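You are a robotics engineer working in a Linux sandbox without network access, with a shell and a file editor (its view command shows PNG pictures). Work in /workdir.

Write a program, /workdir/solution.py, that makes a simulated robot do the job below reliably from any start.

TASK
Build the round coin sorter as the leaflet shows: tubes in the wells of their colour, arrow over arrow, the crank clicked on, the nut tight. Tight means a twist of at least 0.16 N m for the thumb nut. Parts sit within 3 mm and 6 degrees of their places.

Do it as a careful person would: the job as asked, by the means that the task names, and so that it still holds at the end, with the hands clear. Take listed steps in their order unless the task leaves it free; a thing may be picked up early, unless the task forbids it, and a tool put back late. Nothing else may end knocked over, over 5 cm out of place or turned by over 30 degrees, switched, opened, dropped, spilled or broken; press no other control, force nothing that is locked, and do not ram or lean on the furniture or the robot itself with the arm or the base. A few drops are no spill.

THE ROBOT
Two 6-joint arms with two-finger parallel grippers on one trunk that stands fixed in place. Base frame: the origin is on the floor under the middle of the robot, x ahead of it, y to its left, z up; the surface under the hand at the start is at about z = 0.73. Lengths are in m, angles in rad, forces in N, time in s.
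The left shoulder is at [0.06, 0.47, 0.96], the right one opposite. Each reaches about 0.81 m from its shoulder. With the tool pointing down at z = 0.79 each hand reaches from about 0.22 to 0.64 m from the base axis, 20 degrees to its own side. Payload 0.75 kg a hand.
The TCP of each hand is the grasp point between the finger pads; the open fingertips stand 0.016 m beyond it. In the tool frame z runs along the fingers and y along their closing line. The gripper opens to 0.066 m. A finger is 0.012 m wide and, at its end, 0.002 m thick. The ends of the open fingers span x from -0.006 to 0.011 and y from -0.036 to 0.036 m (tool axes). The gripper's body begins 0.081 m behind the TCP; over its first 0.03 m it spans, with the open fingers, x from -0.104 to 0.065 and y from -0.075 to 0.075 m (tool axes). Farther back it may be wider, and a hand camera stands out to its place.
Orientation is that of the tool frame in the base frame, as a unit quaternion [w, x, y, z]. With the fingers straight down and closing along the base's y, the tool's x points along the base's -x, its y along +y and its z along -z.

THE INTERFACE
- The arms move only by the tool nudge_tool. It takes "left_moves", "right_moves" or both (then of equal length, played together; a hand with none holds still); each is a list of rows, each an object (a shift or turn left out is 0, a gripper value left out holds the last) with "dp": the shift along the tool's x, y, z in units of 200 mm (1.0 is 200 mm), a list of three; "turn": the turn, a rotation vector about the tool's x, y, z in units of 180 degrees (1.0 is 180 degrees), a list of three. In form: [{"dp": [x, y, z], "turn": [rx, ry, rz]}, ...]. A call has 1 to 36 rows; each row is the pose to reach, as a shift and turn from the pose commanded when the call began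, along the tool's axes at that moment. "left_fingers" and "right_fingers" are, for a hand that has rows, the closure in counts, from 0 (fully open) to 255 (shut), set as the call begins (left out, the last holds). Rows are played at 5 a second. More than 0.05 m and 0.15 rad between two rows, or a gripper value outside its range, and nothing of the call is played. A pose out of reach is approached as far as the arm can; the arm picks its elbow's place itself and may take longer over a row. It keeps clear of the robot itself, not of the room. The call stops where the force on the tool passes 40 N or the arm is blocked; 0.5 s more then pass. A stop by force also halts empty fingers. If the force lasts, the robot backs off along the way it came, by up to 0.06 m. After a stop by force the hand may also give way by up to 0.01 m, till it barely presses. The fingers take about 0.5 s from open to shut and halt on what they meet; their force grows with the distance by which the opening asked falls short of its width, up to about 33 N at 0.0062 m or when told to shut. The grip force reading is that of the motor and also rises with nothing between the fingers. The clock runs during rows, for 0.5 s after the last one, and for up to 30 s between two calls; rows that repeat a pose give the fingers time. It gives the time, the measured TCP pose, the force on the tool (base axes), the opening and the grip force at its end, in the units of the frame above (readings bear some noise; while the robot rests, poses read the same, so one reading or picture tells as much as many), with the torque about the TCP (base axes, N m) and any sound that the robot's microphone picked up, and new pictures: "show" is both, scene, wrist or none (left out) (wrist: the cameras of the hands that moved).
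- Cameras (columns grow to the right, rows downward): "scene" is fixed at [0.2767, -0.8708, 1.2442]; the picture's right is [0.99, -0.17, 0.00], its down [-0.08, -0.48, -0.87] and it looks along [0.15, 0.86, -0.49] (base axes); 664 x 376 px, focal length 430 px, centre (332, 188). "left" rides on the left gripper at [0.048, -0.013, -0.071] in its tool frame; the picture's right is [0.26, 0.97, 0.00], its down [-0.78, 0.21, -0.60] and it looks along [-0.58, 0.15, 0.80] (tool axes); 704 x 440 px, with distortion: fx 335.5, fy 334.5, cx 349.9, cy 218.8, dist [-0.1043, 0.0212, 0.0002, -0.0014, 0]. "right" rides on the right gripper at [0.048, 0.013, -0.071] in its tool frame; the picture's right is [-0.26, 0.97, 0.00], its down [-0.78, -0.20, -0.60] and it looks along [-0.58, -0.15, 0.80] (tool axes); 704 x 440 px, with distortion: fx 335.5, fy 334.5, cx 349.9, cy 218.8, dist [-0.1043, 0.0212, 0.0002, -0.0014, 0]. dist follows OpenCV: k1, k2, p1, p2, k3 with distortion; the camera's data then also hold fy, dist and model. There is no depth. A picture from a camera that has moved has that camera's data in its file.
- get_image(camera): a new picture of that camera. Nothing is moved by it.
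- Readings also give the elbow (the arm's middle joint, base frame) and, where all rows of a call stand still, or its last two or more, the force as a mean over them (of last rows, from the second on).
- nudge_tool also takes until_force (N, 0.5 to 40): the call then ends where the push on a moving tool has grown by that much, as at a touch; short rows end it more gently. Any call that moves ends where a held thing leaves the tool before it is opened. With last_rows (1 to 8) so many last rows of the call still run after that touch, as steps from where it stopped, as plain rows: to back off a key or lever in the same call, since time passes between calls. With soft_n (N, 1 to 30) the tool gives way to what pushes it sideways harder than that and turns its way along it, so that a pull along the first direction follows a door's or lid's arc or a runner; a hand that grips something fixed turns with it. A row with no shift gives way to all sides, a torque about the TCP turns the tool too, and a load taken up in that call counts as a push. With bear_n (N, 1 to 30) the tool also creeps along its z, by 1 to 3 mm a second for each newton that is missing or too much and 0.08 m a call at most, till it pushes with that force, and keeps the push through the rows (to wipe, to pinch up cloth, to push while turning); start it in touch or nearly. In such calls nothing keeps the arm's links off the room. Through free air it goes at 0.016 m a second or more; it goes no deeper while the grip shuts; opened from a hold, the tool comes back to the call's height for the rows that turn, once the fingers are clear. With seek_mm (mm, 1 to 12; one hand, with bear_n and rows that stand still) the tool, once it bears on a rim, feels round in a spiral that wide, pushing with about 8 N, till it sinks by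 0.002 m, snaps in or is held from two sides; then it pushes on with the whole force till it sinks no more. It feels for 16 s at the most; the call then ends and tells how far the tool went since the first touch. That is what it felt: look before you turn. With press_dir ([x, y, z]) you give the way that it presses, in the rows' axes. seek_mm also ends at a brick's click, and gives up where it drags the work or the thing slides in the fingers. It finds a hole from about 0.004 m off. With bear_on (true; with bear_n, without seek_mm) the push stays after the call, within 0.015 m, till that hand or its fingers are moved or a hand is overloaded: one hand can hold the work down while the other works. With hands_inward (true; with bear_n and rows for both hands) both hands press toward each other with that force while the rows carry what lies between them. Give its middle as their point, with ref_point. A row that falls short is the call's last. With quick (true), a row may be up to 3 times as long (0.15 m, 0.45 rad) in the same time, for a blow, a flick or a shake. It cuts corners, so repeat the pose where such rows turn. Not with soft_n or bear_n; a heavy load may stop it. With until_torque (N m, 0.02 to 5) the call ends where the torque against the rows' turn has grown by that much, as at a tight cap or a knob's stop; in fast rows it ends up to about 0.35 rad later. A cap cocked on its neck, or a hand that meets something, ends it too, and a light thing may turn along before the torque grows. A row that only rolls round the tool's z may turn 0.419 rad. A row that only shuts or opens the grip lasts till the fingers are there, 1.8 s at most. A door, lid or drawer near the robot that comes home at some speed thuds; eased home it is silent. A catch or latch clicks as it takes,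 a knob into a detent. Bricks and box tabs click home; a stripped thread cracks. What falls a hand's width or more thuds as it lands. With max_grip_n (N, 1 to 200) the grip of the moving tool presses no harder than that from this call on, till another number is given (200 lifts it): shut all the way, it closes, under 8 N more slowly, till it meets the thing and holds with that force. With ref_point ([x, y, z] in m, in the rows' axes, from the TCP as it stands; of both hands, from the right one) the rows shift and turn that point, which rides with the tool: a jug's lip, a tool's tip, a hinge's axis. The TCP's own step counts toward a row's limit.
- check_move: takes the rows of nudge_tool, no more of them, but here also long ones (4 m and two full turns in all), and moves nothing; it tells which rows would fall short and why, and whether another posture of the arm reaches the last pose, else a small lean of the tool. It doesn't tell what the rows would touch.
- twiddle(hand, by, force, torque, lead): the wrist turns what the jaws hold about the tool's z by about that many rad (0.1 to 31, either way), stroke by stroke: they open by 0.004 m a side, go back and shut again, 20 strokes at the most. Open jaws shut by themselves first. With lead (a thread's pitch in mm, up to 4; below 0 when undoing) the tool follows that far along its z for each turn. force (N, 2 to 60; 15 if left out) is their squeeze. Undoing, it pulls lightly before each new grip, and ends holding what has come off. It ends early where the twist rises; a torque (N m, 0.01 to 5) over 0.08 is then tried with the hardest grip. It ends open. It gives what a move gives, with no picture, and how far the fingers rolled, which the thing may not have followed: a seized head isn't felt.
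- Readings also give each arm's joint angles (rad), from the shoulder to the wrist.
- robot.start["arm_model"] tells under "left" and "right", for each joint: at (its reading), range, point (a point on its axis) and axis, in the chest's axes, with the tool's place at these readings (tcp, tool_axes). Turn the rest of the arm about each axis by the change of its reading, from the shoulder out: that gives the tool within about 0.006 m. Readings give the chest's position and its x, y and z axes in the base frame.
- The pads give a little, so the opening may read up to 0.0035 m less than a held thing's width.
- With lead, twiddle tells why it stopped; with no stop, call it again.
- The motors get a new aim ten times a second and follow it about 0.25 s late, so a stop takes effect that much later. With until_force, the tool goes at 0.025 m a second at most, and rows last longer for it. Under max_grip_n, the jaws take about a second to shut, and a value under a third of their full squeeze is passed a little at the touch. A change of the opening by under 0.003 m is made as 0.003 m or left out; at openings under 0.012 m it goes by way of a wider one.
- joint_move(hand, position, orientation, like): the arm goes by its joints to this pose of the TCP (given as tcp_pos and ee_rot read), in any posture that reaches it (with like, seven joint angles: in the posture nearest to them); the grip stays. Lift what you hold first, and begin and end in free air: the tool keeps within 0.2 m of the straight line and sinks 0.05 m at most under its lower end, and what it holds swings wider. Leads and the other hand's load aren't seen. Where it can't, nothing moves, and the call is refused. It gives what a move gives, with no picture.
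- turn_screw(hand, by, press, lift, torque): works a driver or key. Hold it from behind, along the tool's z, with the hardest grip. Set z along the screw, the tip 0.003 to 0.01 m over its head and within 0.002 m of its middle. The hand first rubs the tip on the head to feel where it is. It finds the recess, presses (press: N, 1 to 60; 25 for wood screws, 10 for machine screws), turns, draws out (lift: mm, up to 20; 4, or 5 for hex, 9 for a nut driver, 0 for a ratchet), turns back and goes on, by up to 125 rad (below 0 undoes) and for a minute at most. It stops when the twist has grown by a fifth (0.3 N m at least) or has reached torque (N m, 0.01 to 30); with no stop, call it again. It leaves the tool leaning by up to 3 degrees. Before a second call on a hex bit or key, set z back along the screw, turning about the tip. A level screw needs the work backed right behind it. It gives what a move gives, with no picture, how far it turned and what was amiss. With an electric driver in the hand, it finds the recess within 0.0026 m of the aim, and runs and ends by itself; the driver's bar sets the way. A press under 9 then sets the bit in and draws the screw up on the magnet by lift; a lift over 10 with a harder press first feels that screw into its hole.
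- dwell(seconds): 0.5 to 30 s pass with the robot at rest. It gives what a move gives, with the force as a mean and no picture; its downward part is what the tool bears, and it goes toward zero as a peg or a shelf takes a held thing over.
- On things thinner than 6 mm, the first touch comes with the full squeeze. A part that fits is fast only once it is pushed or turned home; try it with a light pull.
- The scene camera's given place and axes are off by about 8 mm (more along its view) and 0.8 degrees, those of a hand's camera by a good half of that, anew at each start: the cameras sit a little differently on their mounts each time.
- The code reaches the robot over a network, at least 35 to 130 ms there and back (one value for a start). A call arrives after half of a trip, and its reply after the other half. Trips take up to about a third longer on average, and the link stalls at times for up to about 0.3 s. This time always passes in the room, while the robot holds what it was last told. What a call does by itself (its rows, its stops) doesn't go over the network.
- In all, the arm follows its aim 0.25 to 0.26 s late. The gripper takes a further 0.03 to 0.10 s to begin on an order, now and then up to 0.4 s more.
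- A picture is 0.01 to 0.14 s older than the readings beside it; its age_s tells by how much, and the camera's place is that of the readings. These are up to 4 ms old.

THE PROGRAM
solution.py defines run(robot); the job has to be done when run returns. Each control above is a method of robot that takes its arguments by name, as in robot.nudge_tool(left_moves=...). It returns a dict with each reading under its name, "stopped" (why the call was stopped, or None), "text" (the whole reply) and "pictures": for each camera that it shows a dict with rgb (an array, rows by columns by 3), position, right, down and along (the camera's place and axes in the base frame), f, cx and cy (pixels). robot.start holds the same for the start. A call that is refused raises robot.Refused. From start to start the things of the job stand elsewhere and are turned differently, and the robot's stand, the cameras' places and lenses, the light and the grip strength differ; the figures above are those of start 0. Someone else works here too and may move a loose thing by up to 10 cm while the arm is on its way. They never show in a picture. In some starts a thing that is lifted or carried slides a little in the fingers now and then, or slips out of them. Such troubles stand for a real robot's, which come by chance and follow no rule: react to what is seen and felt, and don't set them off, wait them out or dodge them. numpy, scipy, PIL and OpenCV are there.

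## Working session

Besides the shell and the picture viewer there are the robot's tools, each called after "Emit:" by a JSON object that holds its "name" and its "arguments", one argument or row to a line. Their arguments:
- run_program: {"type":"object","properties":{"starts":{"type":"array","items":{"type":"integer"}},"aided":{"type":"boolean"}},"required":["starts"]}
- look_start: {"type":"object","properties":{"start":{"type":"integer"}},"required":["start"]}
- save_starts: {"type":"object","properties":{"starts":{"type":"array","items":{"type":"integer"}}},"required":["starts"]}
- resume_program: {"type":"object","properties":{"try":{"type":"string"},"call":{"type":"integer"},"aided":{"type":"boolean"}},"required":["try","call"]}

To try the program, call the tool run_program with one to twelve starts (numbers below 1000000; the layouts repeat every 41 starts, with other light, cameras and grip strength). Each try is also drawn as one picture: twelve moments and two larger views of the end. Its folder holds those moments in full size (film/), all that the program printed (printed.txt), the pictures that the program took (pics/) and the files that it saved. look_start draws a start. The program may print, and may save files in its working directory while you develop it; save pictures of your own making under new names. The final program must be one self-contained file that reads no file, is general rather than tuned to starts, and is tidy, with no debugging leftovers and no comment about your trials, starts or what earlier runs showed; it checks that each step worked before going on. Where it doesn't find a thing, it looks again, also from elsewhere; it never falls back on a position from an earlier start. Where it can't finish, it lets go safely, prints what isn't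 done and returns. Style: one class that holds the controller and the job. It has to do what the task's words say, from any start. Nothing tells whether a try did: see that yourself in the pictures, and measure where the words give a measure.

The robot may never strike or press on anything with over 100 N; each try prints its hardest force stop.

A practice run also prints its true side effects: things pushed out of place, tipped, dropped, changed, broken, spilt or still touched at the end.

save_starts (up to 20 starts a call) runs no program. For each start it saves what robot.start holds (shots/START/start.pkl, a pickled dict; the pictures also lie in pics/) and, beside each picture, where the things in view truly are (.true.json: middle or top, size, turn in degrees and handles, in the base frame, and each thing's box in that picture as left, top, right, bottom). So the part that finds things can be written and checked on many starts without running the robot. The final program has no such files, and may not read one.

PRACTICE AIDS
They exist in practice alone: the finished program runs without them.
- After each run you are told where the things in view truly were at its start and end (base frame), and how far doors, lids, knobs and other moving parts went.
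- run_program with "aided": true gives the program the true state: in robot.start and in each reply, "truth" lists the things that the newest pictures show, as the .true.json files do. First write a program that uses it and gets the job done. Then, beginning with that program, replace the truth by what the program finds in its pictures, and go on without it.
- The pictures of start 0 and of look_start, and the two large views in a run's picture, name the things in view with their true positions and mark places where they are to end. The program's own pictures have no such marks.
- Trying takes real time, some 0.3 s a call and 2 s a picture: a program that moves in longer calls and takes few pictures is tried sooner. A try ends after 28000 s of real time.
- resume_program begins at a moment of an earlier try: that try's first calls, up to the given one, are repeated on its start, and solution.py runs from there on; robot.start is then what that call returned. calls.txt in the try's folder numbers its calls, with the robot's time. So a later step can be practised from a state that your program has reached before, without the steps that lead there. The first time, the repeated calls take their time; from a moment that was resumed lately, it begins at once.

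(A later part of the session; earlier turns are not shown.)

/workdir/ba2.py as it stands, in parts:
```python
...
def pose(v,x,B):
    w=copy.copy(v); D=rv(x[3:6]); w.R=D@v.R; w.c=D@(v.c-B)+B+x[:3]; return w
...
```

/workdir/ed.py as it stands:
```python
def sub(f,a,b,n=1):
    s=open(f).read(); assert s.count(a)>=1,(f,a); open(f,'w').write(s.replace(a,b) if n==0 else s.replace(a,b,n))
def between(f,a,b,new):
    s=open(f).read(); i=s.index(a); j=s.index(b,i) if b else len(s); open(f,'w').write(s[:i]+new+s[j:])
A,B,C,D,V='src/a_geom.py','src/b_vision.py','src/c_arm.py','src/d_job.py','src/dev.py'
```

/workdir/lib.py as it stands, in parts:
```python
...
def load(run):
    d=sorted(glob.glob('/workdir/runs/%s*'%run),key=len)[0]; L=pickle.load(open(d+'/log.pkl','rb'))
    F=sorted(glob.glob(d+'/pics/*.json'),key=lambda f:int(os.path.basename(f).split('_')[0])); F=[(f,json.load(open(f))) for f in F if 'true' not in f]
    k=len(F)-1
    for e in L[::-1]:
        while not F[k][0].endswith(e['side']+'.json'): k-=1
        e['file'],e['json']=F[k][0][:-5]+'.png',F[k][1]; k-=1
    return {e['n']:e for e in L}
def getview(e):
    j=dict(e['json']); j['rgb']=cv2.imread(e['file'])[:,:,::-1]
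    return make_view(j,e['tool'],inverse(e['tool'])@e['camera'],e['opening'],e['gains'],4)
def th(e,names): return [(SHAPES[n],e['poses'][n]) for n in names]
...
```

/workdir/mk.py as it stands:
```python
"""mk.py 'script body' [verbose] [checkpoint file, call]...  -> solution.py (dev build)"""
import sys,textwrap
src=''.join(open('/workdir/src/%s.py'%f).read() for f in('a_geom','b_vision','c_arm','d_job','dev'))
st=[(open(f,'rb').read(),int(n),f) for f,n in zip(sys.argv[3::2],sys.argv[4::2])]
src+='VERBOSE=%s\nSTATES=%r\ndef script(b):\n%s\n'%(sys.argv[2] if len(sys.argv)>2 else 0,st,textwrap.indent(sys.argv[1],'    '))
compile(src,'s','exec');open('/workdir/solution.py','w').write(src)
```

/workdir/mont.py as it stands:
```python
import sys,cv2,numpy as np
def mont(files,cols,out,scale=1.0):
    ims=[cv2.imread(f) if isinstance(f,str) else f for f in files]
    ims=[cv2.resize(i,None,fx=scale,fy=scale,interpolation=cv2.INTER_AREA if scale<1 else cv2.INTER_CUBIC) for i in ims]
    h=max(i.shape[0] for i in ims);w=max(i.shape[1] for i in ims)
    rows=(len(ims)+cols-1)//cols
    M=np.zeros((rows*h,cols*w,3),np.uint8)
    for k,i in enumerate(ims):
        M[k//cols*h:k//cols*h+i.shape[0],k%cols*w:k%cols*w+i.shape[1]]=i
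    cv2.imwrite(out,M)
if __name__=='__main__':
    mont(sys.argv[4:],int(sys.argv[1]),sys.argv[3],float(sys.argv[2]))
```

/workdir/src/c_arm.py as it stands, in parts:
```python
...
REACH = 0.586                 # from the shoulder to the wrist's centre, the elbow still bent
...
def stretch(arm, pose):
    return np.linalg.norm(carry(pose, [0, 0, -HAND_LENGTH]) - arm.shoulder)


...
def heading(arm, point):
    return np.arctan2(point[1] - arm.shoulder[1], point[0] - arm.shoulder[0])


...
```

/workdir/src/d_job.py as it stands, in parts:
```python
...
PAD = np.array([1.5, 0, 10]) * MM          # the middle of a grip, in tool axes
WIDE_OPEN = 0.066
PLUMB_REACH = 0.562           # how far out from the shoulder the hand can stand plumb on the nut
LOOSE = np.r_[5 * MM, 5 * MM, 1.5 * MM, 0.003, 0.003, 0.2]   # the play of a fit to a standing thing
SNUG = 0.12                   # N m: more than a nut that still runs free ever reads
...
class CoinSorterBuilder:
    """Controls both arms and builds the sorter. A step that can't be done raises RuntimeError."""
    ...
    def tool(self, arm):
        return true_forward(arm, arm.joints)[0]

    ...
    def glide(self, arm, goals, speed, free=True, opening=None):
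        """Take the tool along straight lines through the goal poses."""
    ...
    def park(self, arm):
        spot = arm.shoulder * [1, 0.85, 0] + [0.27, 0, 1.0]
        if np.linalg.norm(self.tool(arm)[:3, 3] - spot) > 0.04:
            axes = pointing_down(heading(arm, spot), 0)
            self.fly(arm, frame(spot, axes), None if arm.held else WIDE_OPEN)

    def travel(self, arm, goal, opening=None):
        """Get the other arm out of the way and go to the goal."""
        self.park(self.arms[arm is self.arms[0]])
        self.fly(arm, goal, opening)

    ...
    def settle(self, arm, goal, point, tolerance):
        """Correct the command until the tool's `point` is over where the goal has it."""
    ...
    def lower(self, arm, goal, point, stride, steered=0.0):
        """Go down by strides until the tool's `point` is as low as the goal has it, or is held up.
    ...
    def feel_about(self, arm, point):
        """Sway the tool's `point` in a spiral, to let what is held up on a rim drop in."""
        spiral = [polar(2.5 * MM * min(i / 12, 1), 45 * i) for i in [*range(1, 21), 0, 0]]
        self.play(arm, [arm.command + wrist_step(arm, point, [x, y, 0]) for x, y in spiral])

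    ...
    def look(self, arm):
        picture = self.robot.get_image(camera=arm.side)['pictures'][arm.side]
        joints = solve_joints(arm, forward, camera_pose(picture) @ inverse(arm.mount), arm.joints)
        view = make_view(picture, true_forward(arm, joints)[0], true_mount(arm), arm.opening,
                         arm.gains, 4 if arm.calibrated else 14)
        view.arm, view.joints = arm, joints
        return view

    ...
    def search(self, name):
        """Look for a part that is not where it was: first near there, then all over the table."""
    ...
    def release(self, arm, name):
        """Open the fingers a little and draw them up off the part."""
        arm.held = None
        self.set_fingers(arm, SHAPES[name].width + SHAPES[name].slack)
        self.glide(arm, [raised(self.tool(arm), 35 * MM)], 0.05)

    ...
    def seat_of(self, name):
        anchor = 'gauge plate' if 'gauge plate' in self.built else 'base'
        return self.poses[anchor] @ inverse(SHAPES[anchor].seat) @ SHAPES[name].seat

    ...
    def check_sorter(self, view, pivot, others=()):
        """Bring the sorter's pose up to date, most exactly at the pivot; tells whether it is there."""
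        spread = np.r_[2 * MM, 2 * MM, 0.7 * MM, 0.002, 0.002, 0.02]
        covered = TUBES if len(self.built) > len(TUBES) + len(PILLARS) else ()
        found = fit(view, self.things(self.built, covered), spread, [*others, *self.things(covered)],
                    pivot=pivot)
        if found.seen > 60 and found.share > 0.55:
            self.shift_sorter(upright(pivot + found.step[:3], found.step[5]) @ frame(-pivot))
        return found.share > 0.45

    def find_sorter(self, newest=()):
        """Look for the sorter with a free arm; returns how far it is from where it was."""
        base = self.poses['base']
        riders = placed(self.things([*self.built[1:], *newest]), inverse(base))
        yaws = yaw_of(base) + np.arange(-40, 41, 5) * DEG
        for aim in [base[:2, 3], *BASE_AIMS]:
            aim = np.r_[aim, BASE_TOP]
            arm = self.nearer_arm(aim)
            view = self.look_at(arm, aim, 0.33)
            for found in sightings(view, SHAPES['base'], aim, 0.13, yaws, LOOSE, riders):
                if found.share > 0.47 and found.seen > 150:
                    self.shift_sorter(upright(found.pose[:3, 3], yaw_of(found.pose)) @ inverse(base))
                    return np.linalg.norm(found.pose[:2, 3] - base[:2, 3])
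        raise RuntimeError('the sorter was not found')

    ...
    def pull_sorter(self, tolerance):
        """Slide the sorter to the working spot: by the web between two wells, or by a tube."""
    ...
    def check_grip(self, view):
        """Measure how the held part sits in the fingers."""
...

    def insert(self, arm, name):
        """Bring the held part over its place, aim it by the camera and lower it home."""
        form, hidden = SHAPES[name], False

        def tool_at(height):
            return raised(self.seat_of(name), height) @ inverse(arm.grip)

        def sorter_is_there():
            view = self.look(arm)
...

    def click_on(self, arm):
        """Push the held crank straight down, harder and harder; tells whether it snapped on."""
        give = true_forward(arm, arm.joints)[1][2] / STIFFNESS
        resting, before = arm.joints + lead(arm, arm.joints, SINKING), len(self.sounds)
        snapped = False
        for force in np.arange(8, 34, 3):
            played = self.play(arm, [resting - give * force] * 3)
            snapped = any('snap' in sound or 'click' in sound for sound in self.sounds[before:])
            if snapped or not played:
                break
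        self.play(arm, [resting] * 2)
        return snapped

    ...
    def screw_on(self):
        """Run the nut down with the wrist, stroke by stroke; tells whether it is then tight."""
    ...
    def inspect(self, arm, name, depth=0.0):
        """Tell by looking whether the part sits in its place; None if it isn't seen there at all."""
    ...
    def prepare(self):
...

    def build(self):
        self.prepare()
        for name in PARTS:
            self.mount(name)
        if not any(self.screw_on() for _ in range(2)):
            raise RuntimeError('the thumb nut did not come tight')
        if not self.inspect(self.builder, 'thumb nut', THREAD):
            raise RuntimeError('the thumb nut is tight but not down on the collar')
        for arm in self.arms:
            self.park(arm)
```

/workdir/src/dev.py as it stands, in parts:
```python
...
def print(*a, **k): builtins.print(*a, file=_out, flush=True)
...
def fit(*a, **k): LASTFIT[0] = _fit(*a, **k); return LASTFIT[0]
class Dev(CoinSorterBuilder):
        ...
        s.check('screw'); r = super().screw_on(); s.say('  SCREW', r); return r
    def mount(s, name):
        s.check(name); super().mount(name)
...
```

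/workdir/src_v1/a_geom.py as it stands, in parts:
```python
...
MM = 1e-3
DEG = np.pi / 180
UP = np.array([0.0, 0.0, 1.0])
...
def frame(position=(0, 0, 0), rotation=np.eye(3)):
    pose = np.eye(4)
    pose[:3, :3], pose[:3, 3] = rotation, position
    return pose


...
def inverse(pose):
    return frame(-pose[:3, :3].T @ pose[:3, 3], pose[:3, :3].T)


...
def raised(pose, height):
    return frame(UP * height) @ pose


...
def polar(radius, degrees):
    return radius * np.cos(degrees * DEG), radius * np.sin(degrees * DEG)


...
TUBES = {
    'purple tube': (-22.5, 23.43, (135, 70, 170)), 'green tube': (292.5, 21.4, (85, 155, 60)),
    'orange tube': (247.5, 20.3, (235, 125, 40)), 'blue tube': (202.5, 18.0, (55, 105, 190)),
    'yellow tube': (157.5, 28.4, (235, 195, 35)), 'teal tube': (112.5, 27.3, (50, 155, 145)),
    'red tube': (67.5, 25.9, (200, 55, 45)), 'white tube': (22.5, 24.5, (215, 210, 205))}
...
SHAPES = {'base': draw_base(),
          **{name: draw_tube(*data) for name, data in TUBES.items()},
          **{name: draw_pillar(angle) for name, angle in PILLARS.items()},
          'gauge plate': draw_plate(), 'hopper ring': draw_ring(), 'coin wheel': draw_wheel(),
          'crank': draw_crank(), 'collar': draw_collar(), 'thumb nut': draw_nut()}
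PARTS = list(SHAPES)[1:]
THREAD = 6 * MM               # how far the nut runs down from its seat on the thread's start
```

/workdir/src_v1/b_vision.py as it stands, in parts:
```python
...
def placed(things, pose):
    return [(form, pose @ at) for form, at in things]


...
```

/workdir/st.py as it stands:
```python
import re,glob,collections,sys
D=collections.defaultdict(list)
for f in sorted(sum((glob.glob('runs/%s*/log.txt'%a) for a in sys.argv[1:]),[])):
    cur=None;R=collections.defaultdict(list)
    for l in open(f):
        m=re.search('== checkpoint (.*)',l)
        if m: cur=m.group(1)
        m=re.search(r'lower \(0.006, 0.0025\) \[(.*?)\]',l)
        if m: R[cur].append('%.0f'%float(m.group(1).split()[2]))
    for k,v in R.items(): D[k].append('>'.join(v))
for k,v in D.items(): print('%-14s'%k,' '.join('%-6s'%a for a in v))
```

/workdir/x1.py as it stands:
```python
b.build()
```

```bash
cd /workdir && for s in 10 16 9 11; do echo start $s; grep -E "TRIAL|feel_about|lower \(0.005" runs/022_start$s/log.txt | awk '/TRIAL/{printf " | "; next} /feel/{printf "F"; next} {gsub(/[\[\]]/," "); printf "%.0f ", $8}'; echo; done; awk '/TRIAL/{n++} n>=14&&n<=16' runs/022_start10/log.txt | cut -c1-150
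```

```text
start 10
 | 0  | 1  | 1  | 1  | 0  | 11 F11 0  | 1  | 0  | 0  | 12 F1  | 1  | 0  | 0  | 0  | 1  | -1  | -0  | 0  | -0  | 1  | -1  | 0  | 0  | 0 
start 16
 | 1  | 0  | 1  | 1  | 0  | 0  | 1  | 0  | 1  | 1  | 1  | 1  | 0  | 0  | 0  | 0  | -0  | -0  | 1  | 0  | 13 F12 -0  | -0  | 0  | -0 
start 9
 | 0  | 11 F11 1  | 11 F0  | 1  | 1  | 0  | 0  | 11 F0  | 0  | 0  | 0  | 1  | 1  | 0  | -0  | 1  | 1  | 0  | -0  | -0  | 0  | 0  | -1  | -1 
start 11
 | 0  | 0  | 1  | 0  | 0  | 1  | 11 F0  | 1  | 0  | 1  | 0  | 0  | 13 F12 0  | -0  | 0  | 0  | -0  | 0  | -0  | 13 F12 0  | -0  | -1  | -0  | 1 
[326 487] TRIAL second pillar
[327 489]       mv l 5 dq [  91  127  111  -10 -247  -97] miss [-1.6 -1.9  0.9  0.4  3.6  1.2] xyz [-0.1  1.1  0.8] F [2.1, -2.5, 4.7]
[328 489]   grip n50 s0.90 d[-0.  -0.   0.1] r[-0.1 -0.1  0. ]
[328 489]   sorter n295 s0.79 d[0.3 0.  0.5] r[ 0.1 -0.2  0. ] 
[328 489]    settle 0 [-0.4  1.2  0.2] [ 0.2 -0.   0. ]
[329 490]       mv lower 2 [0.1 0.1 7.4] [ 0.  -0.1  0. ] off [ 1.8 -7.8 -1.5  0.5 -2.7 -0.7] [3.3, -1.8, 4.6]
[330 491]       mv lower 2 [-0.1 -0.3  5.4] [ 0.  -0.1  0. ] off [ 0.8 -7.3  1.   1.1 -5.9  1.1] [2.9, -2.4, 4.7]
[331 492]       mv lower 2 [ 0.1 -0.7  3.2] [-0.1 -0.2 -0.1] off [ 1.  -5.  -0.5 -0.6 -3.4 -0.7] [3.0, -2.3, 4.3]
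[332 493]       mv lower 2 [-0.3 -0.6 -0.8] [-0.1 -0.1 -0. ] off [ 1.1 -6.6 -0.9 -2.9 -1.5 -2.1] [2.8, -3.4, 4.2]
[332 493]    lower (0.003,) [-0.3 -0.6 -0.8] [-0.1 -0.1 -0. ] off [ 1.1 -6.6 -0.9 -2.9 -1.5 -2.1] [2.8, -3.4, 4.2] 0.0125
[332 493]    settle 0 [-0.3 -0.6 -0.8] [-0.1 -0.1 -0. ]
[333 494]       mv lower 3 [-0.8 -0.3  9. ] [-0.1 -0.1 -0. ] off [ 0.8 -3.8 -4.4 -4.6  1.1 -2.6] [1.9, -1.9, 4.4]
[334 495]       mv lower 3 [-1.   0.2  3.8] [-0.1 -0.1 -0. ] off [ 1.1 -2.1 -8.4 -4.5  3.4 -2.6] [2.5, -3.5, 3.4]
[335 496]       mv lower 2 [-0.7  0.2  0.1] [-0.1 -0.1  0. ] off [ 1.5 -2.9 -6.4 -4.4  2.2 -2.8] [1.6, -1.0, 5.1]
[335 496]    lower (0.005, 0.014) [-0.7  0.2  0.1] [-0.1 -0.1  0. ] off [ 1.5 -2.9 -6.4 -4.4  2.2 -2.8] [1.6, -1.0, 5.1] 0.0125
[336 496]   grip n40 s0.88 d[-0.3  0.1  1. ] r[ 0.3  1.2 -0. ]
[336 496]   sorter n235 s0.80 d[-0.2  0.1 -0.5] r[ 0.  -0.1  0. ] 
[337 498]       mv l 6 dq [  0 -41 -29   0  69   0] miss [ 0.5 -0.4  5.1  0.8 -0.3 -0.4] xyz [-1.3  0.6 -1.3] F [1.1, 0.3, -7.1]
[338 501]       mv l 7 dq [-154 -323  222   -2  100  154] miss [ 0.9  3.1 -4.3 -0.3  0.7 -2.5] xyz [ 0.6 -0.8 -0.2] F [16.0, -11.2, 0.8]
[338 501] TRIAL second pillar
[339 503]       mv l 7 dq [ 156  311 -193   -9 -139 -157] miss [-3.1  4.2 -4.3  4.   2.9  5.2] xyz [ 0.7  0.6 -1. ] F [1.7, -1.7, 4.6]
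[340 503]   grip n49 s0.94 d[ 0.3 -0.1 -0.9] r[-0.5 -1.7  0. ]
[340 503]   sorter n292 s0.77 d[-0.  -0.2  0.2] r[ 0.2 -0.2 -0. ] 
[341 504]       mv l 1 dq [ -2  21 -40  11  44   5] miss [-0.7 -1.5  2.   2.7 -0.5  4.9] xyz [-0.3  0.1  0.2] F [-16.4, 13.3, 0.1]
[341 504]    settle 1 [-0.5 -0.1  0.2] [-0.1  0.1 -0.2]
[342 505]       mv lower 2 [0.1 0.9 8.9] [ 0.1  0.2 -0.1] off [-1.3 -8.7 -9.   0.   0.2 -5.2] [-7.5, 7.3, 1.0]
[343 506]       mv lower 2 [0.  1.  6.2] [0.2 0.3 0. ] off [-0.8 -9.7 -6.1  1.4 -4.8 -4.4] [-9.8, 8.7, 2.7]
[344 507]       mv lower 2 [ 1.1 -1.6  5.6] [-0.4  0.   0. ] off [-0.9 -7.  -3.  -0.7 -3.6 -4.2] [-2.7, 1.2, 4.1]
[345 508]       mv lower 2 [ 1.5 -1.8  3.5] [-0.5 -0.1  0.1] off [-0.5 -4.6 -4.2 -2.7  3.5 -4.5] [2.4, -2.2, 4.0]
[346 509]       mv lower 2 [ 0.1 -0.5 -0.8] [-0.2  0.2  0.2] off [-0.7 -6.8 -4.6 -3.3  5.6 -1.1] [-5.1, 3.2, 2.4]
[346 509]    lower (0.003,) [ 0.1 -0.5 -0.8] [-0.2  0.2  0.2] off [-0.7 -6.8 -4.6 -3.3  5.6 -1.1] [-5.1, 3.2, 2.4] 0.0125
[346 509]    settle 0 [ 0.1 -0.5 -0.8] [-0.2  0.2  0.2]
[347 510]       mv lower 3 [-0.5  0.4 11. ] [-0.   0.4  0.2] off [-0.1 -4.5 -1.1 -4.4 -2.6  0.9] [1.6, -2.6, 4.7]
[348 511]       mv lower 3 [-0.1  0.4  6. ] [-0.   0.3 -0. ] off [-0.2 -3.8 -2.4 -3.2 -0.1 -2.6] [2.4, -2.7, 4.1]
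[349 513]       mv lower 3 [-0.1  0.3  0.8] [ 0.1  0.3 -0.1] off [-1.3 -5.8  0.4 -1.3 -2.  -2.6] [2.1, -2.8, 4.7]
[349 513]    lower (0.005, 0.014) [-0.1  0.3  0.8] [ 0.1  0.3 -0.1] off [-1.3 -5.8  0.4 -1.3 -2.  -2.6] [2.1, -2.8, 4.7] 0.0125
[350 513]   grip n49 s0.94 d[ 0.1 -0.  -0.2] r[-0.  -0.1  0. ]
[350 513]   sorter n238 s0.81 d[ 0.   0.1 -0.1] r[-0. -0.  0.] 
[351 515]       mv l 6 dq [  0 -40 -29   0  69   0] miss [-2.   3.2 -0.2  3.4  2.2  4.8] xyz [-0.3  0.8 -1.6] F [-0.8, 0.3, -7.8]
[352 517]       mv l 6 dq [-159 -152  -64   -4  216  157] miss [ 1.5 -3.7 11.4 -1.4 -5.9  0.4] xyz [-1.4  0.3 -1.5] F [18.5, -12.3, -0.3]
[352 517] TRIAL second pillar
[353 519]       mv l 6 dq [ 160  156   64    1 -230 -166] miss [-2.1 -1.5 -1.3  0.5 -0.6  4.3] xyz [1.2 0.3 1.2] F [3.6, -2.3, 5.1]
[354 519]   grip n50 s0.92 d[-0.1  0.   0.1] r[-0.   0.1 -0. ]
[354 519]   sorter n298 s0.79 d[ 0.1 -0.   0.5] r[ 0.2 -0.2 -0. ] 
[354 519]    settle 0 [1.2 0.2 0.5] [-0.1 -0.  -0.1]
[355 520]       mv lower 2 [ 0.2 -0.5  8.6] [-0.1 -0.   0. ] off [ 1.7 -4.4 -3.2  1.4  2.5 -3.3] [3.1, -1.8, 4.5]
[356 521]       mv lower 2 [ 0.3 -0.7  5.3] [-0.1 -0.  -0.1] off [ 1.6 -5.7 -1.8  0.8  3.9 -5. ] [2.7, -1.8, 3.8]
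[357 522]       mv lower 2 [-1.6  0.6  1.3] [-0.   0.2  0. ] off [  2.   -2.  -12.1  -2.1   8.9  -5.4] [-4.2, 2.9, 3.2]
[358 523]       mv lower 2 [-2.1  0.9 -1.5] [0.1 0.4 0. ] off [ 1.8 -6.4 -8.9 -4.   1.1 -5.2] [-5.8, 5.4, 2.6]
[358 523]    lower (0.003,) [-2.1  0.9 -1.5] [0.1 0.4 0. ] off [ 1.8 -6.4 -8.9 -4.   1.1 -5.2] [-5.8, 5.4, 2.6] 0.0125
[359 524]       mv settle 2 [-1.5  1.  -2.9] [0.3 0.4 0. ] off [  1.7 -11.1  -5.   -4.3  -5.5  -4.7] [-13.2, 12.9, 1.8]
[360 525]       mv settle 2 [ 1.1 -0.2 -3.4] [ 0.  -0.2  0. ] off [  1.7 -12.   -4.9  -2.   -0.1  -3.3] [4.8, -4.1, 3.9]
[361 526]       mv settle 2 [ 1.  -0.2 -3.7] [ 0.  -0.2  0. ] off [  1.6 -12.1  -5.7  -0.3   3.7  -2. ] [3.8, -4.2, 3.3]
[362 527]       mv settle 2 [-0.6  0.7 -3.9] [0.2 0.1 0. ] off [  1.5 -12.   -6.8   0.1   1.1  -1.1] [-8.4, 7.8, 0.1]
[363 528]       mv settle 2 [-0.6  0.5 -4. ] [ 0.1  0.2 -0.1] off [  2.  -11.6  -7.8  -1.3   0.   -3.3] [-5.1, 4.0, 1.4]
[364 529]       mv settle 2 [ 0.2 -0.4 -5.3] [ 0.  -0.2 -0.1] off [  0.3 -12.5 -10.7   1.4   6.7  -1.5] [4.7, -4.7, 1.1]
[364 529]    settle 6 [ 0.2 -0.4 -5.3] [ 0.  -0.2 -0.1]
[365 530]       mv lower 3 [-0.7  0.4  4.5] [ 0.1  0.2 -0.2] off [ 1.7 -7.1 -8.6 -1.4  0.9 -5.6] [-13.0, 10.1, 2.0]
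[366 531]       mv lower 3 [-0.8  0.1  1.4] [ 0.2  0.1 -0.1] off [ 0.4 -6.8 -4.3  0.5 -4.6 -3.5] [-8.9, 7.8, 3.5]
[367 532]       mv lower 2 [-0.7  0.5 -0.6] [ 0.2  0.2 -0. ] off [ 1.4 -9.  -2.3 -0.5 -6.2 -2.8] [-6.5, 5.9, 4.7]
[367 532]    lower (0.005, 0.014) [-0.7  0.5 -0.6] [ 0.2  0.2 -0. ] off [ 1.4 -9.  -2.3 -0.5 -6.2 -2.8] [-6.5, 5.9, 4.7] 0.0125
[368 532]   grip n40 s0.90 d[-0.1  0.   0.7] r[ 0.3  0.9 -0. ]
[368 532]   sorter n235 s0.81 d[ 0.1  0.1 -0.6] r[ 0. -0. -0.] 
[369 534]       mv l 6 dq [  0 -40 -29   0  69   0] miss [ 0.1  0.3  4.9  2.5 -1.7  0.4] xyz [-1.2  0.3 -1.5] F [-0.7, -0.4, -8.6]
[370 536]       mv l 5 dq [ -66 -185   -6   -2  192   65] miss [-0.7  0.9  2.1  2.4 -3.9  4.2] xyz [ 0.1 -0.3 -1.1] F [18.3, -14.6, 1.5]
```

```bash
cd /workdir && for s in 10 16 9 11; do grep -B9 "feel_about" runs/022_start$s/log.txt | grep -v "   lower (" | cut -c1-125 | sed 's/off \[[^]]*\]//' | head -18; done
```

```text
[172 296]       mv lower 2 [-1.8  1.4 -1.7] [0.2 0.  0.1]  [-3.3, 2.8, 2.9]
[173 297]       mv settle 2 [-0.7  0.6 -4. ] [-0.1 -0.4 -0.2]  [3.6, -2.6, 3.4]
[174 298]       mv settle 2 [-0.6  0.5 -4.1] [-0.1 -0.4 -0.2]  [-5.4, 5.8, 1.1]
[175 299]       mv settle 2 [ 0.3 -0.2 -3.4] [-0.2 -0.5 -0.2]  [-12.6, 14.3, 2.0]
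[175 299]    settle 3 [ 0.3 -0.2 -3.4] [-0.2 -0.5 -0.2]
[176 300]       mv lower 3 [ 0.8 -1.  11.1] [-0.5 -0.8 -0.3]  [9.9, -12.1, 12.2]
[177 302]       mv lower 3 [ 2.7 -2.  11.3] [-0.7 -1.1 -0.1]  [9.5, -10.7, 15.6]
[178 307]       mv feel_about 22 [446.8  31.1 670.8] [ 44.5 169.5  -2.1]  [1.8, -3.4, 13.2
--
[266 410]       mv lower 2 [-0.6 -0.3  6.9] [-0.2 -0.1 -0.1]  [-1.2, 2.2, 4.0]
[267 410]       mv lower 2 [ 0.  -1.1  4.4] [-0.4 -0.2 -0.1]  [2.4, -2.7, 5.1]
[268 412]       mv lower 2 [ 0.1 -0.1  0.8] [-0.1 -0.2 -0.1]  [-4.0, 6.7, 2.9]
[268 412]    settle 0 [ 0.1 -0.1  0.8] [-0.1 -0.2 -0.1]
[269 413]       mv lower 3 [ 0.8  0.6 13.8] [ 0.1 -0.3 -0.1]  [-1.3, 2.0, 5.2]
[270 414]       mv lower 3 [ 1.1 -0.1 11.5] [-0.1 -0.4 -0.1]  [1.4, -1.5, 8.1]
[271 415]       mv lower 3 [ 1.5 -1.2 11.5] [-0.3 -0.6 -0.1]  [0.9, -1.0, 12.7]
[272 420]       mv feel_about 22 [355.7  29.7 672.3] [ 45.3 174.1  -0.5]  [1.7, -1.8, 13.4
[430 628]       mv lower 2 [ 0.  -0.   8.3] [0.1 0.4 0.1]  [-9.5, 15.9, 0.6]
[431 630]       mv lower 2 [-0.2  0.5  6.5] [ 0.1  0.5 -0. ]  [-5.0, 7.6, 2.7]
[432 630]       mv lower 2 [-0.2  0.2  3.8] [ 0.2  0.5 -0. ]  [-4.4, 7.6, 3.3]
[433 631]       mv lower 2 [ 0.2 -0.2  0.4] [ 0.2  0.5 -0. ]  [-4.5, 6.9, 3.1]
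[433 631]    settle 0 [ 0.2 -0.2  0.4] [ 0.2  0.5 -0. ]
[434 633]       mv lower 3 [ 1.7 -3.1 13.1] [-0.4  0.3 -0.1]  [1.6, -4.5, 11.1]
[435 634]       mv lower 3 [ 3.6 -5.1 13.1] [-0.9 -0.   0.1]  [1.3, -2.2, 13.0]
[436 639]       mv feel_about 22 [290.2  14.3 674.5] [ -63.8 -167.4    0.6]  [6.7, -9.7, 1
[112 226]       mv lower 2 [-1.2  0.6 -2.5] [-0.4 -0.1  0.1]  [-5.3, 6.0, 1.7]
[113 227]       mv settle 2 [-1.   0.4 -2.6] [-0.4 -0.1 -0.1]  [-5.1, 7.5, 2.6]
[114 228]       mv settle 2 [-1.   0.4 -2.7] [-0.4 -0.1 -0.1]  [-4.2, 6.9, 3.4]
[115 229]       mv settle 2 [-0.3 -0.5 -3.5] [-0.4 -0.2 -0.1]  [-14.7, 20.0, 1.0]
[115 229]    settle 3 [-0.3 -0.5 -3.5] [-0.4 -0.2 -0.1]
[116 230]       mv lower 3 [ 1.9 -1.9 11.2] [-0.8 -0.6 -0.2]  [9.8, -11.7, 12.5]
[117 231]       mv lower 3 [ 3.  -2.8 11.3] [-1.1 -0.9 -0.3]  [1.2, 0.0, 12.6]
[118 236]       mv feel_about 22 [436.7   1.6 673.2] [ 45.8 162.4  -4.7]  [-11.0, 13.5, 8.
--
[138 259]       mv lower 2 [-0.4  0.9  4.2] [-0.   0.1 -0. ]  [0.5, -0.9, 4.6]
[139 260]       mv lower 2 [-1.5  1.8 -0.1] [0.3 0.4 0. ]  [-6.9, 9.5, 3.3]
[140 261]       mv settle 2 [ 0.  -0.1  0. ] [-0.1  0.1  0.1]  [-2.8, 4.0, 3.3]
[140 261]    settle 1 [ 0.  -0.1  0. ] [-0.1  0.1  0.1]
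[141 262]       mv lower 3 [ 0.5 -1.4 13.6] [-0.4 -0.1 -0.3]  [0.1, -0.5, 5.3]
[142 263]       mv lower 3 [ 1.4 -1.6 11.3] [-0.4 -0.3 -0.3]  [4.6, -4.5, 10.6]
[143 264]       mv lower 3 [ 3.2 -2.5 10.9] [-0.8 -0.6 -0.2]  [-0.4, 4.0, 11.5]
[144 269]       mv feel_about 22 [427.    3.5 665. ] [ 44.3 157.6  -7. ]  [-11.9, 16.8, 2.
--
[176 308]       mv lower 2 [ 0.4 -0.8  5.3] [ 0.3 -0.7 -0.1]  [2.9, -1.2, 4.4]
[177 309]       mv lower 2 [-0.9  0.7  0.7] [ 0.7 -0.3  0.3]  [-2.6, 4.7, 3.1]
[178 310]       mv settle 2 [-0.3  0.1  0.5] [ 0.5 -0.5  0.3]  [-2.5, 5.2, 2.0]
[178 310]    settle 1 [-0.3  0.1  0.5] [ 0.5 -0.5  0.3]
[179 311]       mv lower 3 [ 1.3 -1.3 14.6] [ 0.4 -0.8  0.1]  [1.8, -2.7, 4.0]
[180 312]       mv lower 3 [ 1.4 -1.5 11.3] [ 0.4 -1.  -0. ]  [1.0, -2.7, 8.6]
[181 313]       mv lower 3 [ 2.1 -2.  11.3] [ 0.2 -1.1 -0.2]  [0.3, 0.1, 14.6]
[182 318]       mv feel_about 22 [364.4  23.5 662.2] [ 64.5 167.7   0.4]  [-4.7, 6.5, 2.1]
--
[272 422]       mv settle 2 [ 1.  -0.1 -1.7] [ 0.7  0.4 -0.2]  [5.1, -3.4, 3.2]
[273 423]       mv settle 2 [-1.5 -0.3 -2.3] [ 0.6  0.8 -0.2]  [-15.4, 13.4, 0.5]
[274 424]       mv settle 2 [-1.6 -0.  -2. ] [ 0.7  0.9 -0.2]  [-16.1, 14.6, -0.5]
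[275 425]       mv settle 2 [-0.5  0.3 -2. ] [0.7 0.7 0.3]  [-5.1, 5.2, 2.2]
[275 425]    settle 4 [-0.5  0.3 -2. ] [0.7 0.7 0.3]
[276 426]       mv lower 3 [ 3.  -2.6 12.9] [ 0.2 -0.   0.3]  [9.3, -8.6, 10.1]
[277 427]       mv lower 3 [ 4.4 -3.5 12.6] [-0.  -0.3  0.2]  [2.2, -0.1, 11.6]
[278 432]       mv feel_about 22 [481.4  99.5 677. ] [ 49.4 172.2  -0.9]  [7.4, -6.1, 12.7
--
```

```bash
cd /workdir && cat > t8.py <<'E'
from lib import *
rng=np.random.default_rng(0); R=[]
spread = np.r_[2 * MM, 2 * MM, 0.7 * MM, 0.002, 0.002, 0.02]
for run in '019_start7','019_start8','019_start10','019_start16':
    L=load(run)
    for n,e in L.items():
        if not any(k in e['by'] for k in('inspect','sorter_is','screw','take_over')): continue
        if len(e['built'])<13 and rng.random()<.6: continue
        v=getview(e); b=e['built']; cov=list(TUBES) if len(b)>13 or len(b)==13 else []
        cov=list(TUBES) if len(b)>12 else []
        oth=[(SHAPES[e['held']],e['tool']@e['grip'])] if e['held'] else []
        row=[len(b),bool(e['held'])]
        for d in 0,8,15,40:
            S=frame([*polar(d*MM,rng.uniform(0,360)),0])
            f=fit(v,placed(th(e,[k for k in b if k not in cov]),S),spread,oth+placed(th(e,cov),S),pivot=e['poses']['base'][:3,3]+UP*.05)
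            row+=[f.seen,f.share]
        R.append(row)
R=np.array(R,float); pickle.dump(R,open('t8.pkl','wb'))
for lo,hi in (1,9),(9,13),(13,14),(14,16),(16,20):
  for h in 0,1:
    r=R[(R[:,0]>=lo)&(R[:,0]<hi)&(R[:,1]==h)]
    print(lo,hi,h,len(r),'n',np.percentile(r[:,2],[0,50]),'true',np.percentile(r[:,3],[0,10,50]),*[np.percentile(r[:,k],[50,90,100]) for k in (5,7,9)])
E
python3 t8.py
```

```text
1 9 0 14 n [369. 666.] true [0.74 0.76 0.85] [0.17 0.21 0.39] [0.11 0.14 0.14] [0.11 0.13 0.14]
1 9 1 39 n [147. 366.] true [0.69 0.76 0.89] [0.13 0.19 0.24] [0.1  0.16 0.17] [0.11 0.17 0.25]
9 13 0 5 n [480. 786.] true [0.75 0.75 0.81] [0.22 0.29 0.32] [0.11 0.15 0.16] [0.19 0.23 0.26]
9 13 1 23 n [141. 306.] true [0.66 0.73 0.81] [0.16 0.29 0.31] [0.11 0.17 0.19] [0.14 0.24 0.3 ]
13 14 0 8 n [212.  296.5] true [0.22 0.25 0.47] [0.14 0.17 0.18] [0.14 0.16 0.17] [0.12 0.16 0.19]
13 14 1 10 n [33.  40.5] true [0.45 0.49 0.74] [0.25 0.32 0.33] [0.18 0.35 0.54] [0.12 0.16 0.18]
14 16 0 12 n [746. 943.] true [0.49 0.5  0.79] [0.19 0.22 0.25] [0.13 0.16 0.16] [0.12 0.16 0.2 ]
14 16 1 18 n [ 83.  251.5] true [0.72 0.74 0.82] [0.15 0.17 0.24] [0.11 0.13 0.15] [0.1  0.14 0.15]
16 20 0 24 n [557.  897.5] true [0.56 0.61 0.67] [0.16 0.21 0.23] [0.12 0.14 0.15] [0.11 0.12 0.13]
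16 20 1 24 n [187. 446.] true [0.52 0.55 0.61] [0.12 0.16 0.17] [0.09 0.12 0.13] [0.09 0.11 0.11]
```

```bash
cd /workdir && python3 - <<'E'
from ed import *
sub(D,"return found.share > 0.45\n\n    def find_sorter","return found.share > 0.38\n\n    def find_sorter")
sub(D,"if found.seen > 60 and found.share > 0.55:","if found.seen > 60 and found.share > 0.5:")
sub(D,"if found.share > 0.47 and found.seen > 150:","if found.share > 0.42 and found.seen > 150:")
between(D,"    def insert(","    def click_on",'''    def set_down(self, arm, pose):
        """Steer the held part down into this pose from just above; returns the height that lacks."""
        entry, foot = SHAPES[arm.held].entry, arm.grip[:3, 3]
        # What lands on a rim is pushed away from the shoulder, so the aim is a little short.
        goal = frame([*polar(-0.6 * MM, heading(arm, pose[:3, 3]) / DEG), 0]) @ pose @ inverse(arm.grip)
        self.settle(arm, raised(goal, entry + HOVER), foot, 3 * MM)
        self.lower(arm, raised(goal, entry + 1 * MM), foot, 3 * MM)
        self.settle(arm, raised(goal, entry + 1 * MM), foot, 0.7 * MM)
        lacking = self.lower(arm, goal, foot, 5 * MM, entry)
        if lacking > 3 * MM:
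            self.feel_about(arm, foot)
            lacking = self.lower(arm, goal, foot, 5 * MM, entry)
        return lacking

    def insert(self, arm, name):
        """Bring the held part over its place, aim it by the camera and lower it home."""
        form, hidden = SHAPES[name], False

        def hovering():
            return raised(self.seat_of(name), form.entry + HOVER) @ inverse(arm.grip)

        def sorter_is_there():
            view = self.look(arm)
            self.check_grip(view)
            mouth = self.seat_of(name)[:3, 3] + UP * form.entry
            return self.check_sorter(view, mouth, [(form, view.tool @ arm.grip)]) or hidden

        for attempt in range(10):
            self.travel(arm, hovering())
            there = sorter_is_there()
            if there:
                lacking = self.set_down(arm, self.seat_of(name))
                there = sorter_is_there()
                if there and lacking < min(3.5 + 0.7 * attempt, 7) * MM:
                    self.poses[name] = self.tool(arm) @ arm.grip
                    return
                self.glide(arm, [hovering()], 0.03, free=False)
            if not there:
                hidden = self.find_sorter() < 4 * MM
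                if stretch(arm, hovering()) > REACH:
                    self.pull_sorter(12 * MM)
        raise RuntimeError(f'the {name} does not go into its place')

''')
sub(D,"WIDE_OPEN = 0.066\n","WIDE_OPEN = 0.066\nHOVER = 12 * MM               # how high over its mouth a part is aimed\n")
between(D,"    def build(self):",None,'''    def build(self):
        self.prepare()
        for name in PARTS:
            self.mount(name)
        if not any(self.screw_on() for _ in range(3)):
            raise RuntimeError('the thumb nut did not come tight')
        if not self.inspect(self.builder, 'thumb nut', THREAD):
            raise RuntimeError('the thumb nut is tight, but was not seen down on the collar')

    def withdraw(self, arm):
        """Put back what the arm still holds, let go, and take the hand clear."""
        name = arm.held
        if name:
            self.travel(arm, raised(self.poses[name], SHAPES[name].entry + HOVER) @ inverse(arm.grip))
            self.set_down(arm, self.poses[name])
            self.release(arm, name)
        self.park(arm)

    def run(self):
        try:
            self.build()
        except (RuntimeError, self.robot.Refused) as error:
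            missing = [name for name in PARTS if name not in self.built]
            print(f'Not done: {error}. Parts not in place: {", ".join(missing) or "none"}.')
        else:
            print('The coin sorter is built and its nut is tight.')
        for arm in sorted(self.arms, key=lambda arm: not arm.held):
            try:
                self.withdraw(arm)
            except (RuntimeError, self.robot.Refused) as error:
                print(f'The {arm.side} hand is not clear: {error}.')


def run(robot):
    CoinSorterBuilder(robot).run()
''')
sub(V,"    def mount(s, name):","""    def build(s):
        try: super().build()
        except Exception as e: traceback.print_exc(file=_out); builtins.print('FAILED', repr(e)[:200]); raise
    def mount(s, name):""")
open('x1.py','w').write('b.run()\n')
open('st.py','w').write('''import re,glob,collections,sys
D=collections.defaultdict(list);F=sorted(sum((glob.glob('runs/%s*/log.txt'%a) for a in sys.argv[1:]),[]))
print(' '*14,' '.join('%-9s'%f.split('start')[1][:-8] for f in F))
for f in F:
    cur=None;R=collections.defaultdict(list)
    for l in open(f):
        m=re.search('== checkpoint (.*)',l)
        if m: cur=m.group(1)
        m=re.search(r'lower \\(0.005, [0-9.]*\\) \\[(.*?)\\]',l)
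        if m: R[cur].append('%.0f'%abs(float(m.group(1).split()[2])))
    for k,v in R.items(): D[k].append('>'.join(v))
for k,v in D.items(): print('%-14s'%k,' '.join('%-9s'%a for a in v))
for f in F:
    print(f); ev=[l.strip()[:140] for l in open(f) if re.search('NOT THERE|FIND|None|False|Error|Not done|built|slip|!!|heard|SCREW',l) and 'torque grew' not in l and 'roll' not in l and 'snap' not in l]
    print(*ev[:14],sep='\\n')
    print('   T',[l.split("T ")[1].split()[0] for l in open(f) if ' roll ' in l][-5:])
''')
E
python3 mk.py "$(cat x1.py)" 1
```

```text
(no output)
```

Emit:
{"name": "run_program", "arguments": {
  "starts": [12,13,14,15]
}}

```text
start 12: the program ran to its end; ended at 1138 s after 672 calls; force stops 0; side effects: none; picture: runs/023_start12/film.png
truly, at the start (base frame, m): round coin sorter base middle [0.507, -0.047, 0.741], turned -92.0 degrees; five pence tube middle [0.45, 0.328, 0.771], turned -90.0 degrees; one penny tube middle [0.37, 0.394, 0.771], turned -90.0 degrees; twenty pence tube middle [0.45, 0.196, 0.771], turned -90.0 degrees; one pound tube middle [0.37, 0.262, 0.771], turned -90.0 degrees; ten pence tube middle [0.45, 0.394, 0.771], turned -90.0 degrees; two pence tube middle [0.37, 0.328, 0.771], turned -90.0 degrees; fifty pence tube middle [0.37, 0.196, 0.771], turned -90.0 degrees; two pound tube middle [0.45, 0.262, 0.771], turned -90.0 degrees; pillar middle [0.555, 0.25, 0.78], turned -90.0 degrees; pillar middle [0.62, 0.25, 0.78], turned -90.0 degrees; pillar middle [0.555, 0.19, 0.78], turned -90.0 degrees; pillar middle [0.62, 0.19, 0.78], turned -90.0 degrees; gauge plate middle [0.562, -0.303, 0.766], turned -92.0 degrees; hopper ring middle [0.385, -0.4, 0.746], turned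 -92.0 degrees; coin wheel middle [0.59, 0.357, 0.747], turned -90.0 degrees
truly, at the end (base frame, m): round coin sorter base middle [0.399, 0.028, 0.741], turned -92.0 degrees; five pence tube middle [0.353, 0.009, 0.773], turned -92.0 degrees; one penny tube middle [0.38, -0.019, 0.773], turned -93.0 degrees; twenty pence tube middle [0.42, -0.021, 0.773], turned -92.0 degrees; one pound tube middle [0.449, 0.006, 0.773], turned -91.0 degrees; ten pence tube middle [0.45, 0.047, 0.773], turned -105.0 degrees; two pence tube middle [0.423, 0.075, 0.773], turned -92.0 degrees; fifty pence tube middle [0.383, 0.076, 0.773], turned -92.0 degrees; two pound tube middle [0.354, 0.049, 0.773], turned -91.0 degrees; pillar middle [0.462, -0.036, 0.784], turned -99.0 degrees; pillar middle [0.338, -0.032, 0.784], turned -102.0 degrees; pillar middle [0.466, 0.088, 0.784], turned -104.0 degrees; pillar middle [0.342, 0.092, 0.784], turned -102.0 degrees; gauge plate middle [0.394, 0.028, 0.848], turned -92.0 degrees; hopper ring middle [0.402, 0.028, 0.832], turned -91.0 degrees; coin wheel middle [0.402, 0.027, 0.833], turned -91.0 degrees
real 1227 s built 19

start 13: the program ran to its end; ended at 965 s after 603 calls; force stops 0; side effects: none; picture: runs/023_start13/film.png
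truly, at the start (base frame, m): round coin sorter base middle [0.468, 0.021, 0.741], turned -93.0 degrees; five pence tube middle [0.4, 0.378, 0.771], turned -90.0 degrees; one penny tube middle [0.32, 0.444, 0.771], turned -90.0 degrees; twenty pence tube middle [0.4, 0.246, 0.771], turned -90.0 degrees; one pound tube middle [0.32, 0.312, 0.771], turned -90.0 degrees; ten pence tube middle [0.4, 0.444, 0.771], turned -90.0 degrees; two pence tube middle [0.32, 0.378, 0.771], turned -90.0 degrees; fifty pence tube middle [0.32, 0.246, 0.771], turned -90.0 degrees; two pound tube middle [0.4, 0.312, 0.771], turned -90.0 degrees; pillar middle [0.505, 0.3, 0.78], turned -90.0 degrees; pillar middle [0.57, 0.3, 0.78], turned -90.0 degrees; pillar middle [0.505, 0.24, 0.78], turned -90.0 degrees; pillar middle [0.57, 0.24, 0.78], turned -90.0 degrees; gauge plate middle [0.524, -0.193, 0.766], turned -91.0 degrees; hopper ring middle [0.348, -0.29, 0.746], turned -91.0 degrees; coin wheel middle [0.54, 0.407, 0.747], turned -90.0 degrees
truly, at the end (base frame, m): round coin sorter base middle [0.363, 0.015, 0.741], turned -90.0 degrees; five pence tube middle [0.317, -0.006, 0.773], turned -90.0 degrees; one penny tube middle [0.345, -0.033, 0.773], turned -90.0 degrees; twenty pence tube middle [0.385, -0.033, 0.773], turned -90.0 degrees; one pound tube middle [0.413, -0.005, 0.773], turned -89.0 degrees; ten pence tube middle [0.413, 0.035, 0.773], turned -91.0 degrees; two pence tube middle [0.384, 0.063, 0.773], turned -90.0 degrees; fifty pence tube middle [0.345, 0.062, 0.773], turned -90.0 degrees; two pound tube middle [0.317, 0.035, 0.773], turned -89.0 degrees; pillar middle [0.427, -0.047, 0.784], turned -101.0 degrees; pillar middle [0.303, -0.047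, 0.784], turned -101.0 degrees; pillar middle [0.427, 0.078, 0.784], turned -103.0 degrees; pillar middle [0.303, 0.076, 0.784], turned -79.0 degrees; gauge plate middle [0.357, 0.014, 0.848], turned -90.0 degrees; hopper ring middle [0.366, 0.014, 0.832], turned -90.0 degrees; coin wheel middle [0.365, 0.014, 0.833], turned -89.0 degrees
real 1057 s built 19

start 14: the program ran to its end; ended at 348 s after 194 calls; force stops 0; side effects: none; picture: runs/023_start14/film.png
truly, at the start (base frame, m): round coin sorter base middle [0.439, -0.033, 0.741], turned -83.0 degrees; five pence tube middle [0.4, 0.328, 0.771], turned -90.0 degrees; one penny tube middle [0.32, 0.394, 0.771], turned -90.0 degrees; twenty pence tube middle [0.4, 0.196, 0.771], turned -90.0 degrees; one pound tube middle [0.32, 0.262, 0.771], turned -90.0 degrees; ten pence tube middle [0.4, 0.394, 0.771], turned -90.0 degrees; two pence tube middle [0.32, 0.328, 0.771], turned -90.0 degrees; fifty pence tube middle [0.32, 0.196, 0.771], turned -90.0 degrees; two pound tube middle [0.4, 0.262, 0.771], turned -90.0 degrees; pillar middle [0.505, 0.25, 0.78], turned -90.0 degrees; pillar middle [0.57, 0.25, 0.78], turned -90.0 degrees; pillar middle [0.505, 0.19, 0.78], turned -90.0 degrees; pillar middle [0.57, 0.19, 0.78], turned -90.0 degrees; gauge plate middle [0.506, -0.276, 0.766], turned -90.0 degrees; hopper ring middle [0.331, -0.377, 0.746], turned -90.0 degrees; coin wheel middle [0.54, 0.357, 0.747], turned -90.0 degrees
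truly, at the end (base frame, m): round coin sorter base middle [0.346, 0.016, 0.741], turned -93.0 degrees; five pence tube middle [0.4, 0.328, 0.771], turned -90.0 degrees; one penny tube middle [0.32, 0.394, 0.771], turned -90.0 degrees; twenty pence tube middle [0.366, -0.034, 0.773], turned -93.0 degrees; one pound tube middle [0.396, -0.006, 0.773], turned -94.0 degrees; ten pence tube middle [0.4, 0.394, 0.771], turned -90.0 degrees; two pence tube middle [0.32, 0.328, 0.771], turned -90.0 degrees; fifty pence tube middle [0.32, 0.196, 0.771], turned -90.0 degrees; two pound tube middle [0.4, 0.262, 0.771], turned -90.0 degrees; pillar middle [0.505, 0.25, 0.78], turned -90.0 degrees; pillar middle [0.57, 0.25, 0.78], turned -90.0 degrees; pillar middle [0.505, 0.19, 0.78], turned -90.0 degrees; pillar middle [0.57, 0.19, 0.78], turned -90.0 degrees; gauge plate middle [0.506, -0.276, 0.766], turned -90.0 degrees; hopper ring middle [0.331, -0.377, 0.746], turned -90.0 degrees; coin wheel middle [0.54, 0.357, 0.747], turned -90.0 degrees
FAILED RuntimeError('the orange tube was not found')
real 388 s built 3

start 15: the program ran to its end; ended at 1100 s after 690 calls; force stops 0; side effects: none; picture: runs/023_start15/film.png
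truly, at the start (base frame, m): round coin sorter base middle [0.434, -0.028, 0.741], turned -101.0 degrees; five pence tube middle [0.4, 0.328, 0.771], turned -90.0 degrees; one penny tube middle [0.32, 0.394, 0.771], turned -90.0 degrees; twenty pence tube middle [0.4, 0.196, 0.771], turned -90.0 degrees; one pound tube middle [0.32, 0.262, 0.771], turned -90.0 degrees; ten pence tube middle [0.4, 0.394, 0.771], turned -90.0 degrees; two pence tube middle [0.32, 0.328, 0.771], turned -90.0 degrees; fifty pence tube middle [0.32, 0.196, 0.771], turned -90.0 degrees; two pound tube middle [0.4, 0.262, 0.771], turned -90.0 degrees; pillar middle [0.505, 0.25, 0.78], turned -90.0 degrees; pillar middle [0.57, 0.25, 0.78], turned -90.0 degrees; pillar middle [0.505, 0.19, 0.78], turned -90.0 degrees; pillar middle [0.57, 0.19, 0.78], turned -90.0 degrees; gauge plate middle [0.514, -0.249, 0.766], turned -92.0 degrees; hopper ring middle [0.337, -0.346, 0.746], turned -92.0 degrees; coin wheel middle [0.54, 0.357, 0.747], turned -90.0 degrees
truly, at the end (base frame, m): round coin sorter base middle [0.357, 0.012, 0.741], turned -95.0 degrees; five pence tube middle [0.31, -0.003, 0.773], turned -92.0 degrees; one penny tube middle [0.336, -0.033, 0.773], turned -94.0 degrees; twenty pence tube middle [0.375, -0.037, 0.773], turned -95.0 degrees; one pound tube middle [0.406, -0.012, 0.773], turned -95.0 degrees; ten pence tube middle [0.409, 0.028, 0.773], turned -95.0 degrees; two pence tube middle [0.383, 0.059, 0.773], turned -91.0 degrees; fifty pence tube middle [0.344, 0.062, 0.773], turned -94.0 degrees; two pound tube middle [0.313, 0.037, 0.773], turned -90.0 degrees; pillar middle [0.417, -0.055, 0.784], turned -80.0 degrees; pillar middle [0.292, -0.044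, 0.784], turned -106.0 degrees; pillar middle [0.427, 0.069, 0.784], turned -106.0 degrees; pillar middle [0.303, 0.079, 0.784], turned -82.0 degrees; gauge plate middle [0.352, 0.012, 0.848], turned -95.0 degrees; hopper ring middle [0.36, 0.012, 0.832], turned -95.0 degrees; coin wheel middle [0.36, 0.012, 0.833], turned -89.0 degrees
real 1208 s built 19
```

```bash
cd /workdir; python3 st.py 023; sed -n '/checkpoint orange/,$p' runs/023_start14/log.txt | cut -c1-140 | head -12; grep "spot orange" runs/023_start14/log.txt | head -3
```

```text
               12        13        14        15       
purple tube    0         0         0         0        
green tube     0         0         0         11>11>1  
orange tube    1         0         0        
blue tube      0         0         11>1     
yellow tube    1         0         11>11>11>9>11>11>11>11>1
teal tube      0         0         0        
red tube       0         0         11>1     
white tube     11>10>11>11>10>0 11>11>0   0        
first pillar   0         1         0        
second pillar  0         0         0        
third pillar   0         1         1        
fourth pillar  0         0         0        
gauge plate    2>1       2         1        
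hopper ring    1         1         0        
coin wheel     0         0         0        
crank          1         0         1        
collar         0         0         0        
thumb nut      1         0         0        
runs/023_start12/log.txt
[52 111]   FIND sorter 8.4 [403.2  28.4 751.4] y-5.5 l0.0 n628 s0.17 d[-1.7  0.1  4.6] r[ 0.  -0.  -0.7]
[63 146]   base right None
[102 242]   FIND sorter 9.1 [405.8  30.  751.8] y-2.1 l0.0 n632 s0.18 d[ 0.1 -0.6  0.3] r[ 0.  -0.1  1.1]
[457 734]   sorter n52 s0.35 d[ 0.4  0.5 -0.8] r[-0.   0.   0.7] NOT THERE
[461 744]   FIND sorter 0.8 [405.6  30.3 752.6] y-2.1 l0.0 n1456 s0.15 d[ 2.  -0.  -4.2] r[ 0.1  0.3 -0.5]
[595 957]   sorter n563 s0.37 d[ 1.3  0.3 -2.1] r[ 0.1 -0.2  0.2] NOT THERE
[598 966]   FIND sorter 4.1 [405.4  30.  753.2] y-1.7 l0.0 n1159 s0.25 d[-4.  -3.4 -0. ] r[-0.   0.3 -3. ]
[669 1130]   SCREW True
The coin sorter is built and its nut is tight.
   T ['-0.03', '0.15', '0.1', '0.25', '0.28']
runs/023_start13/log.txt
[50 100]   FIND sorter 8.2 [365.6  16.1 752.2] y0.2 l0.0 n646 s0.21 d[ 0.4 -0.   0.6] r[-0.1 -0.1  0.8]
[461 714]   spot crank None
[600 957]   SCREW True
The coin sorter is built and its nut is tight.
   T ['0.0', '0.06', '0.08', '0.25', '0.33']
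runs/023_start14/log.txt
[57 117]   FIND sorter 17.5 [348.4  15.6 751.7] y-3.1 l0.0 n601 s0.19 d[2.  2.1 2. ] r[0.1 0.  0.1]
[142 273]   spot orange tube None
raise RuntimeError(f'the {name} was not found')
RuntimeError: the orange tube was not found
Not done: the orange tube was not found. Parts not in place: orange tube, blue tube, yellow tube, teal tube, red tube, white tube, first pil
   T []
runs/023_start15/log.txt
[60 117]   FIND sorter 3.2 [364.3  16.  751.6] y-4.0 l0.0 n629 s0.16 d[0.1 2.1 4. ] r[ 0.  -0.1  0. ]
[71 151]   base right None
[107 242]   FIND sorter 12.1 [369.7  12.5 751.7] y-4.5 l0.0 n614 s0.17 d[1.1 0.2 2.5] r[ 0.1 -0.1  0.2]
[687 1092]   SCREW True
The coin sorter is built and its nut is tight.
   T ['0.02', '0.06', '0.02', '0.26', '0.33']
[140 268] == checkpoint orange tube
[140 268]   plan orange tube left yaw -40 tilt 0 stretch 0.279 0.572
[142 273]   spot orange tube None 
Traceback (most recent call last):
  File "solution.py", line 1450, in build
    try: super().build()
         ~~~~~~~~~~~~~^^
  File "solution.py", line 1324, in build
    self.mount(name)
    ~~~~~~~~~~^^^^^^
  File "solution.py", line 1453, in mount
    s.check(name); super().mount(name)
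[26 57]   spot orange tube [322.3 393.8 733.5] y0.0 l0.0 
[142 273]   spot orange tube None 
```

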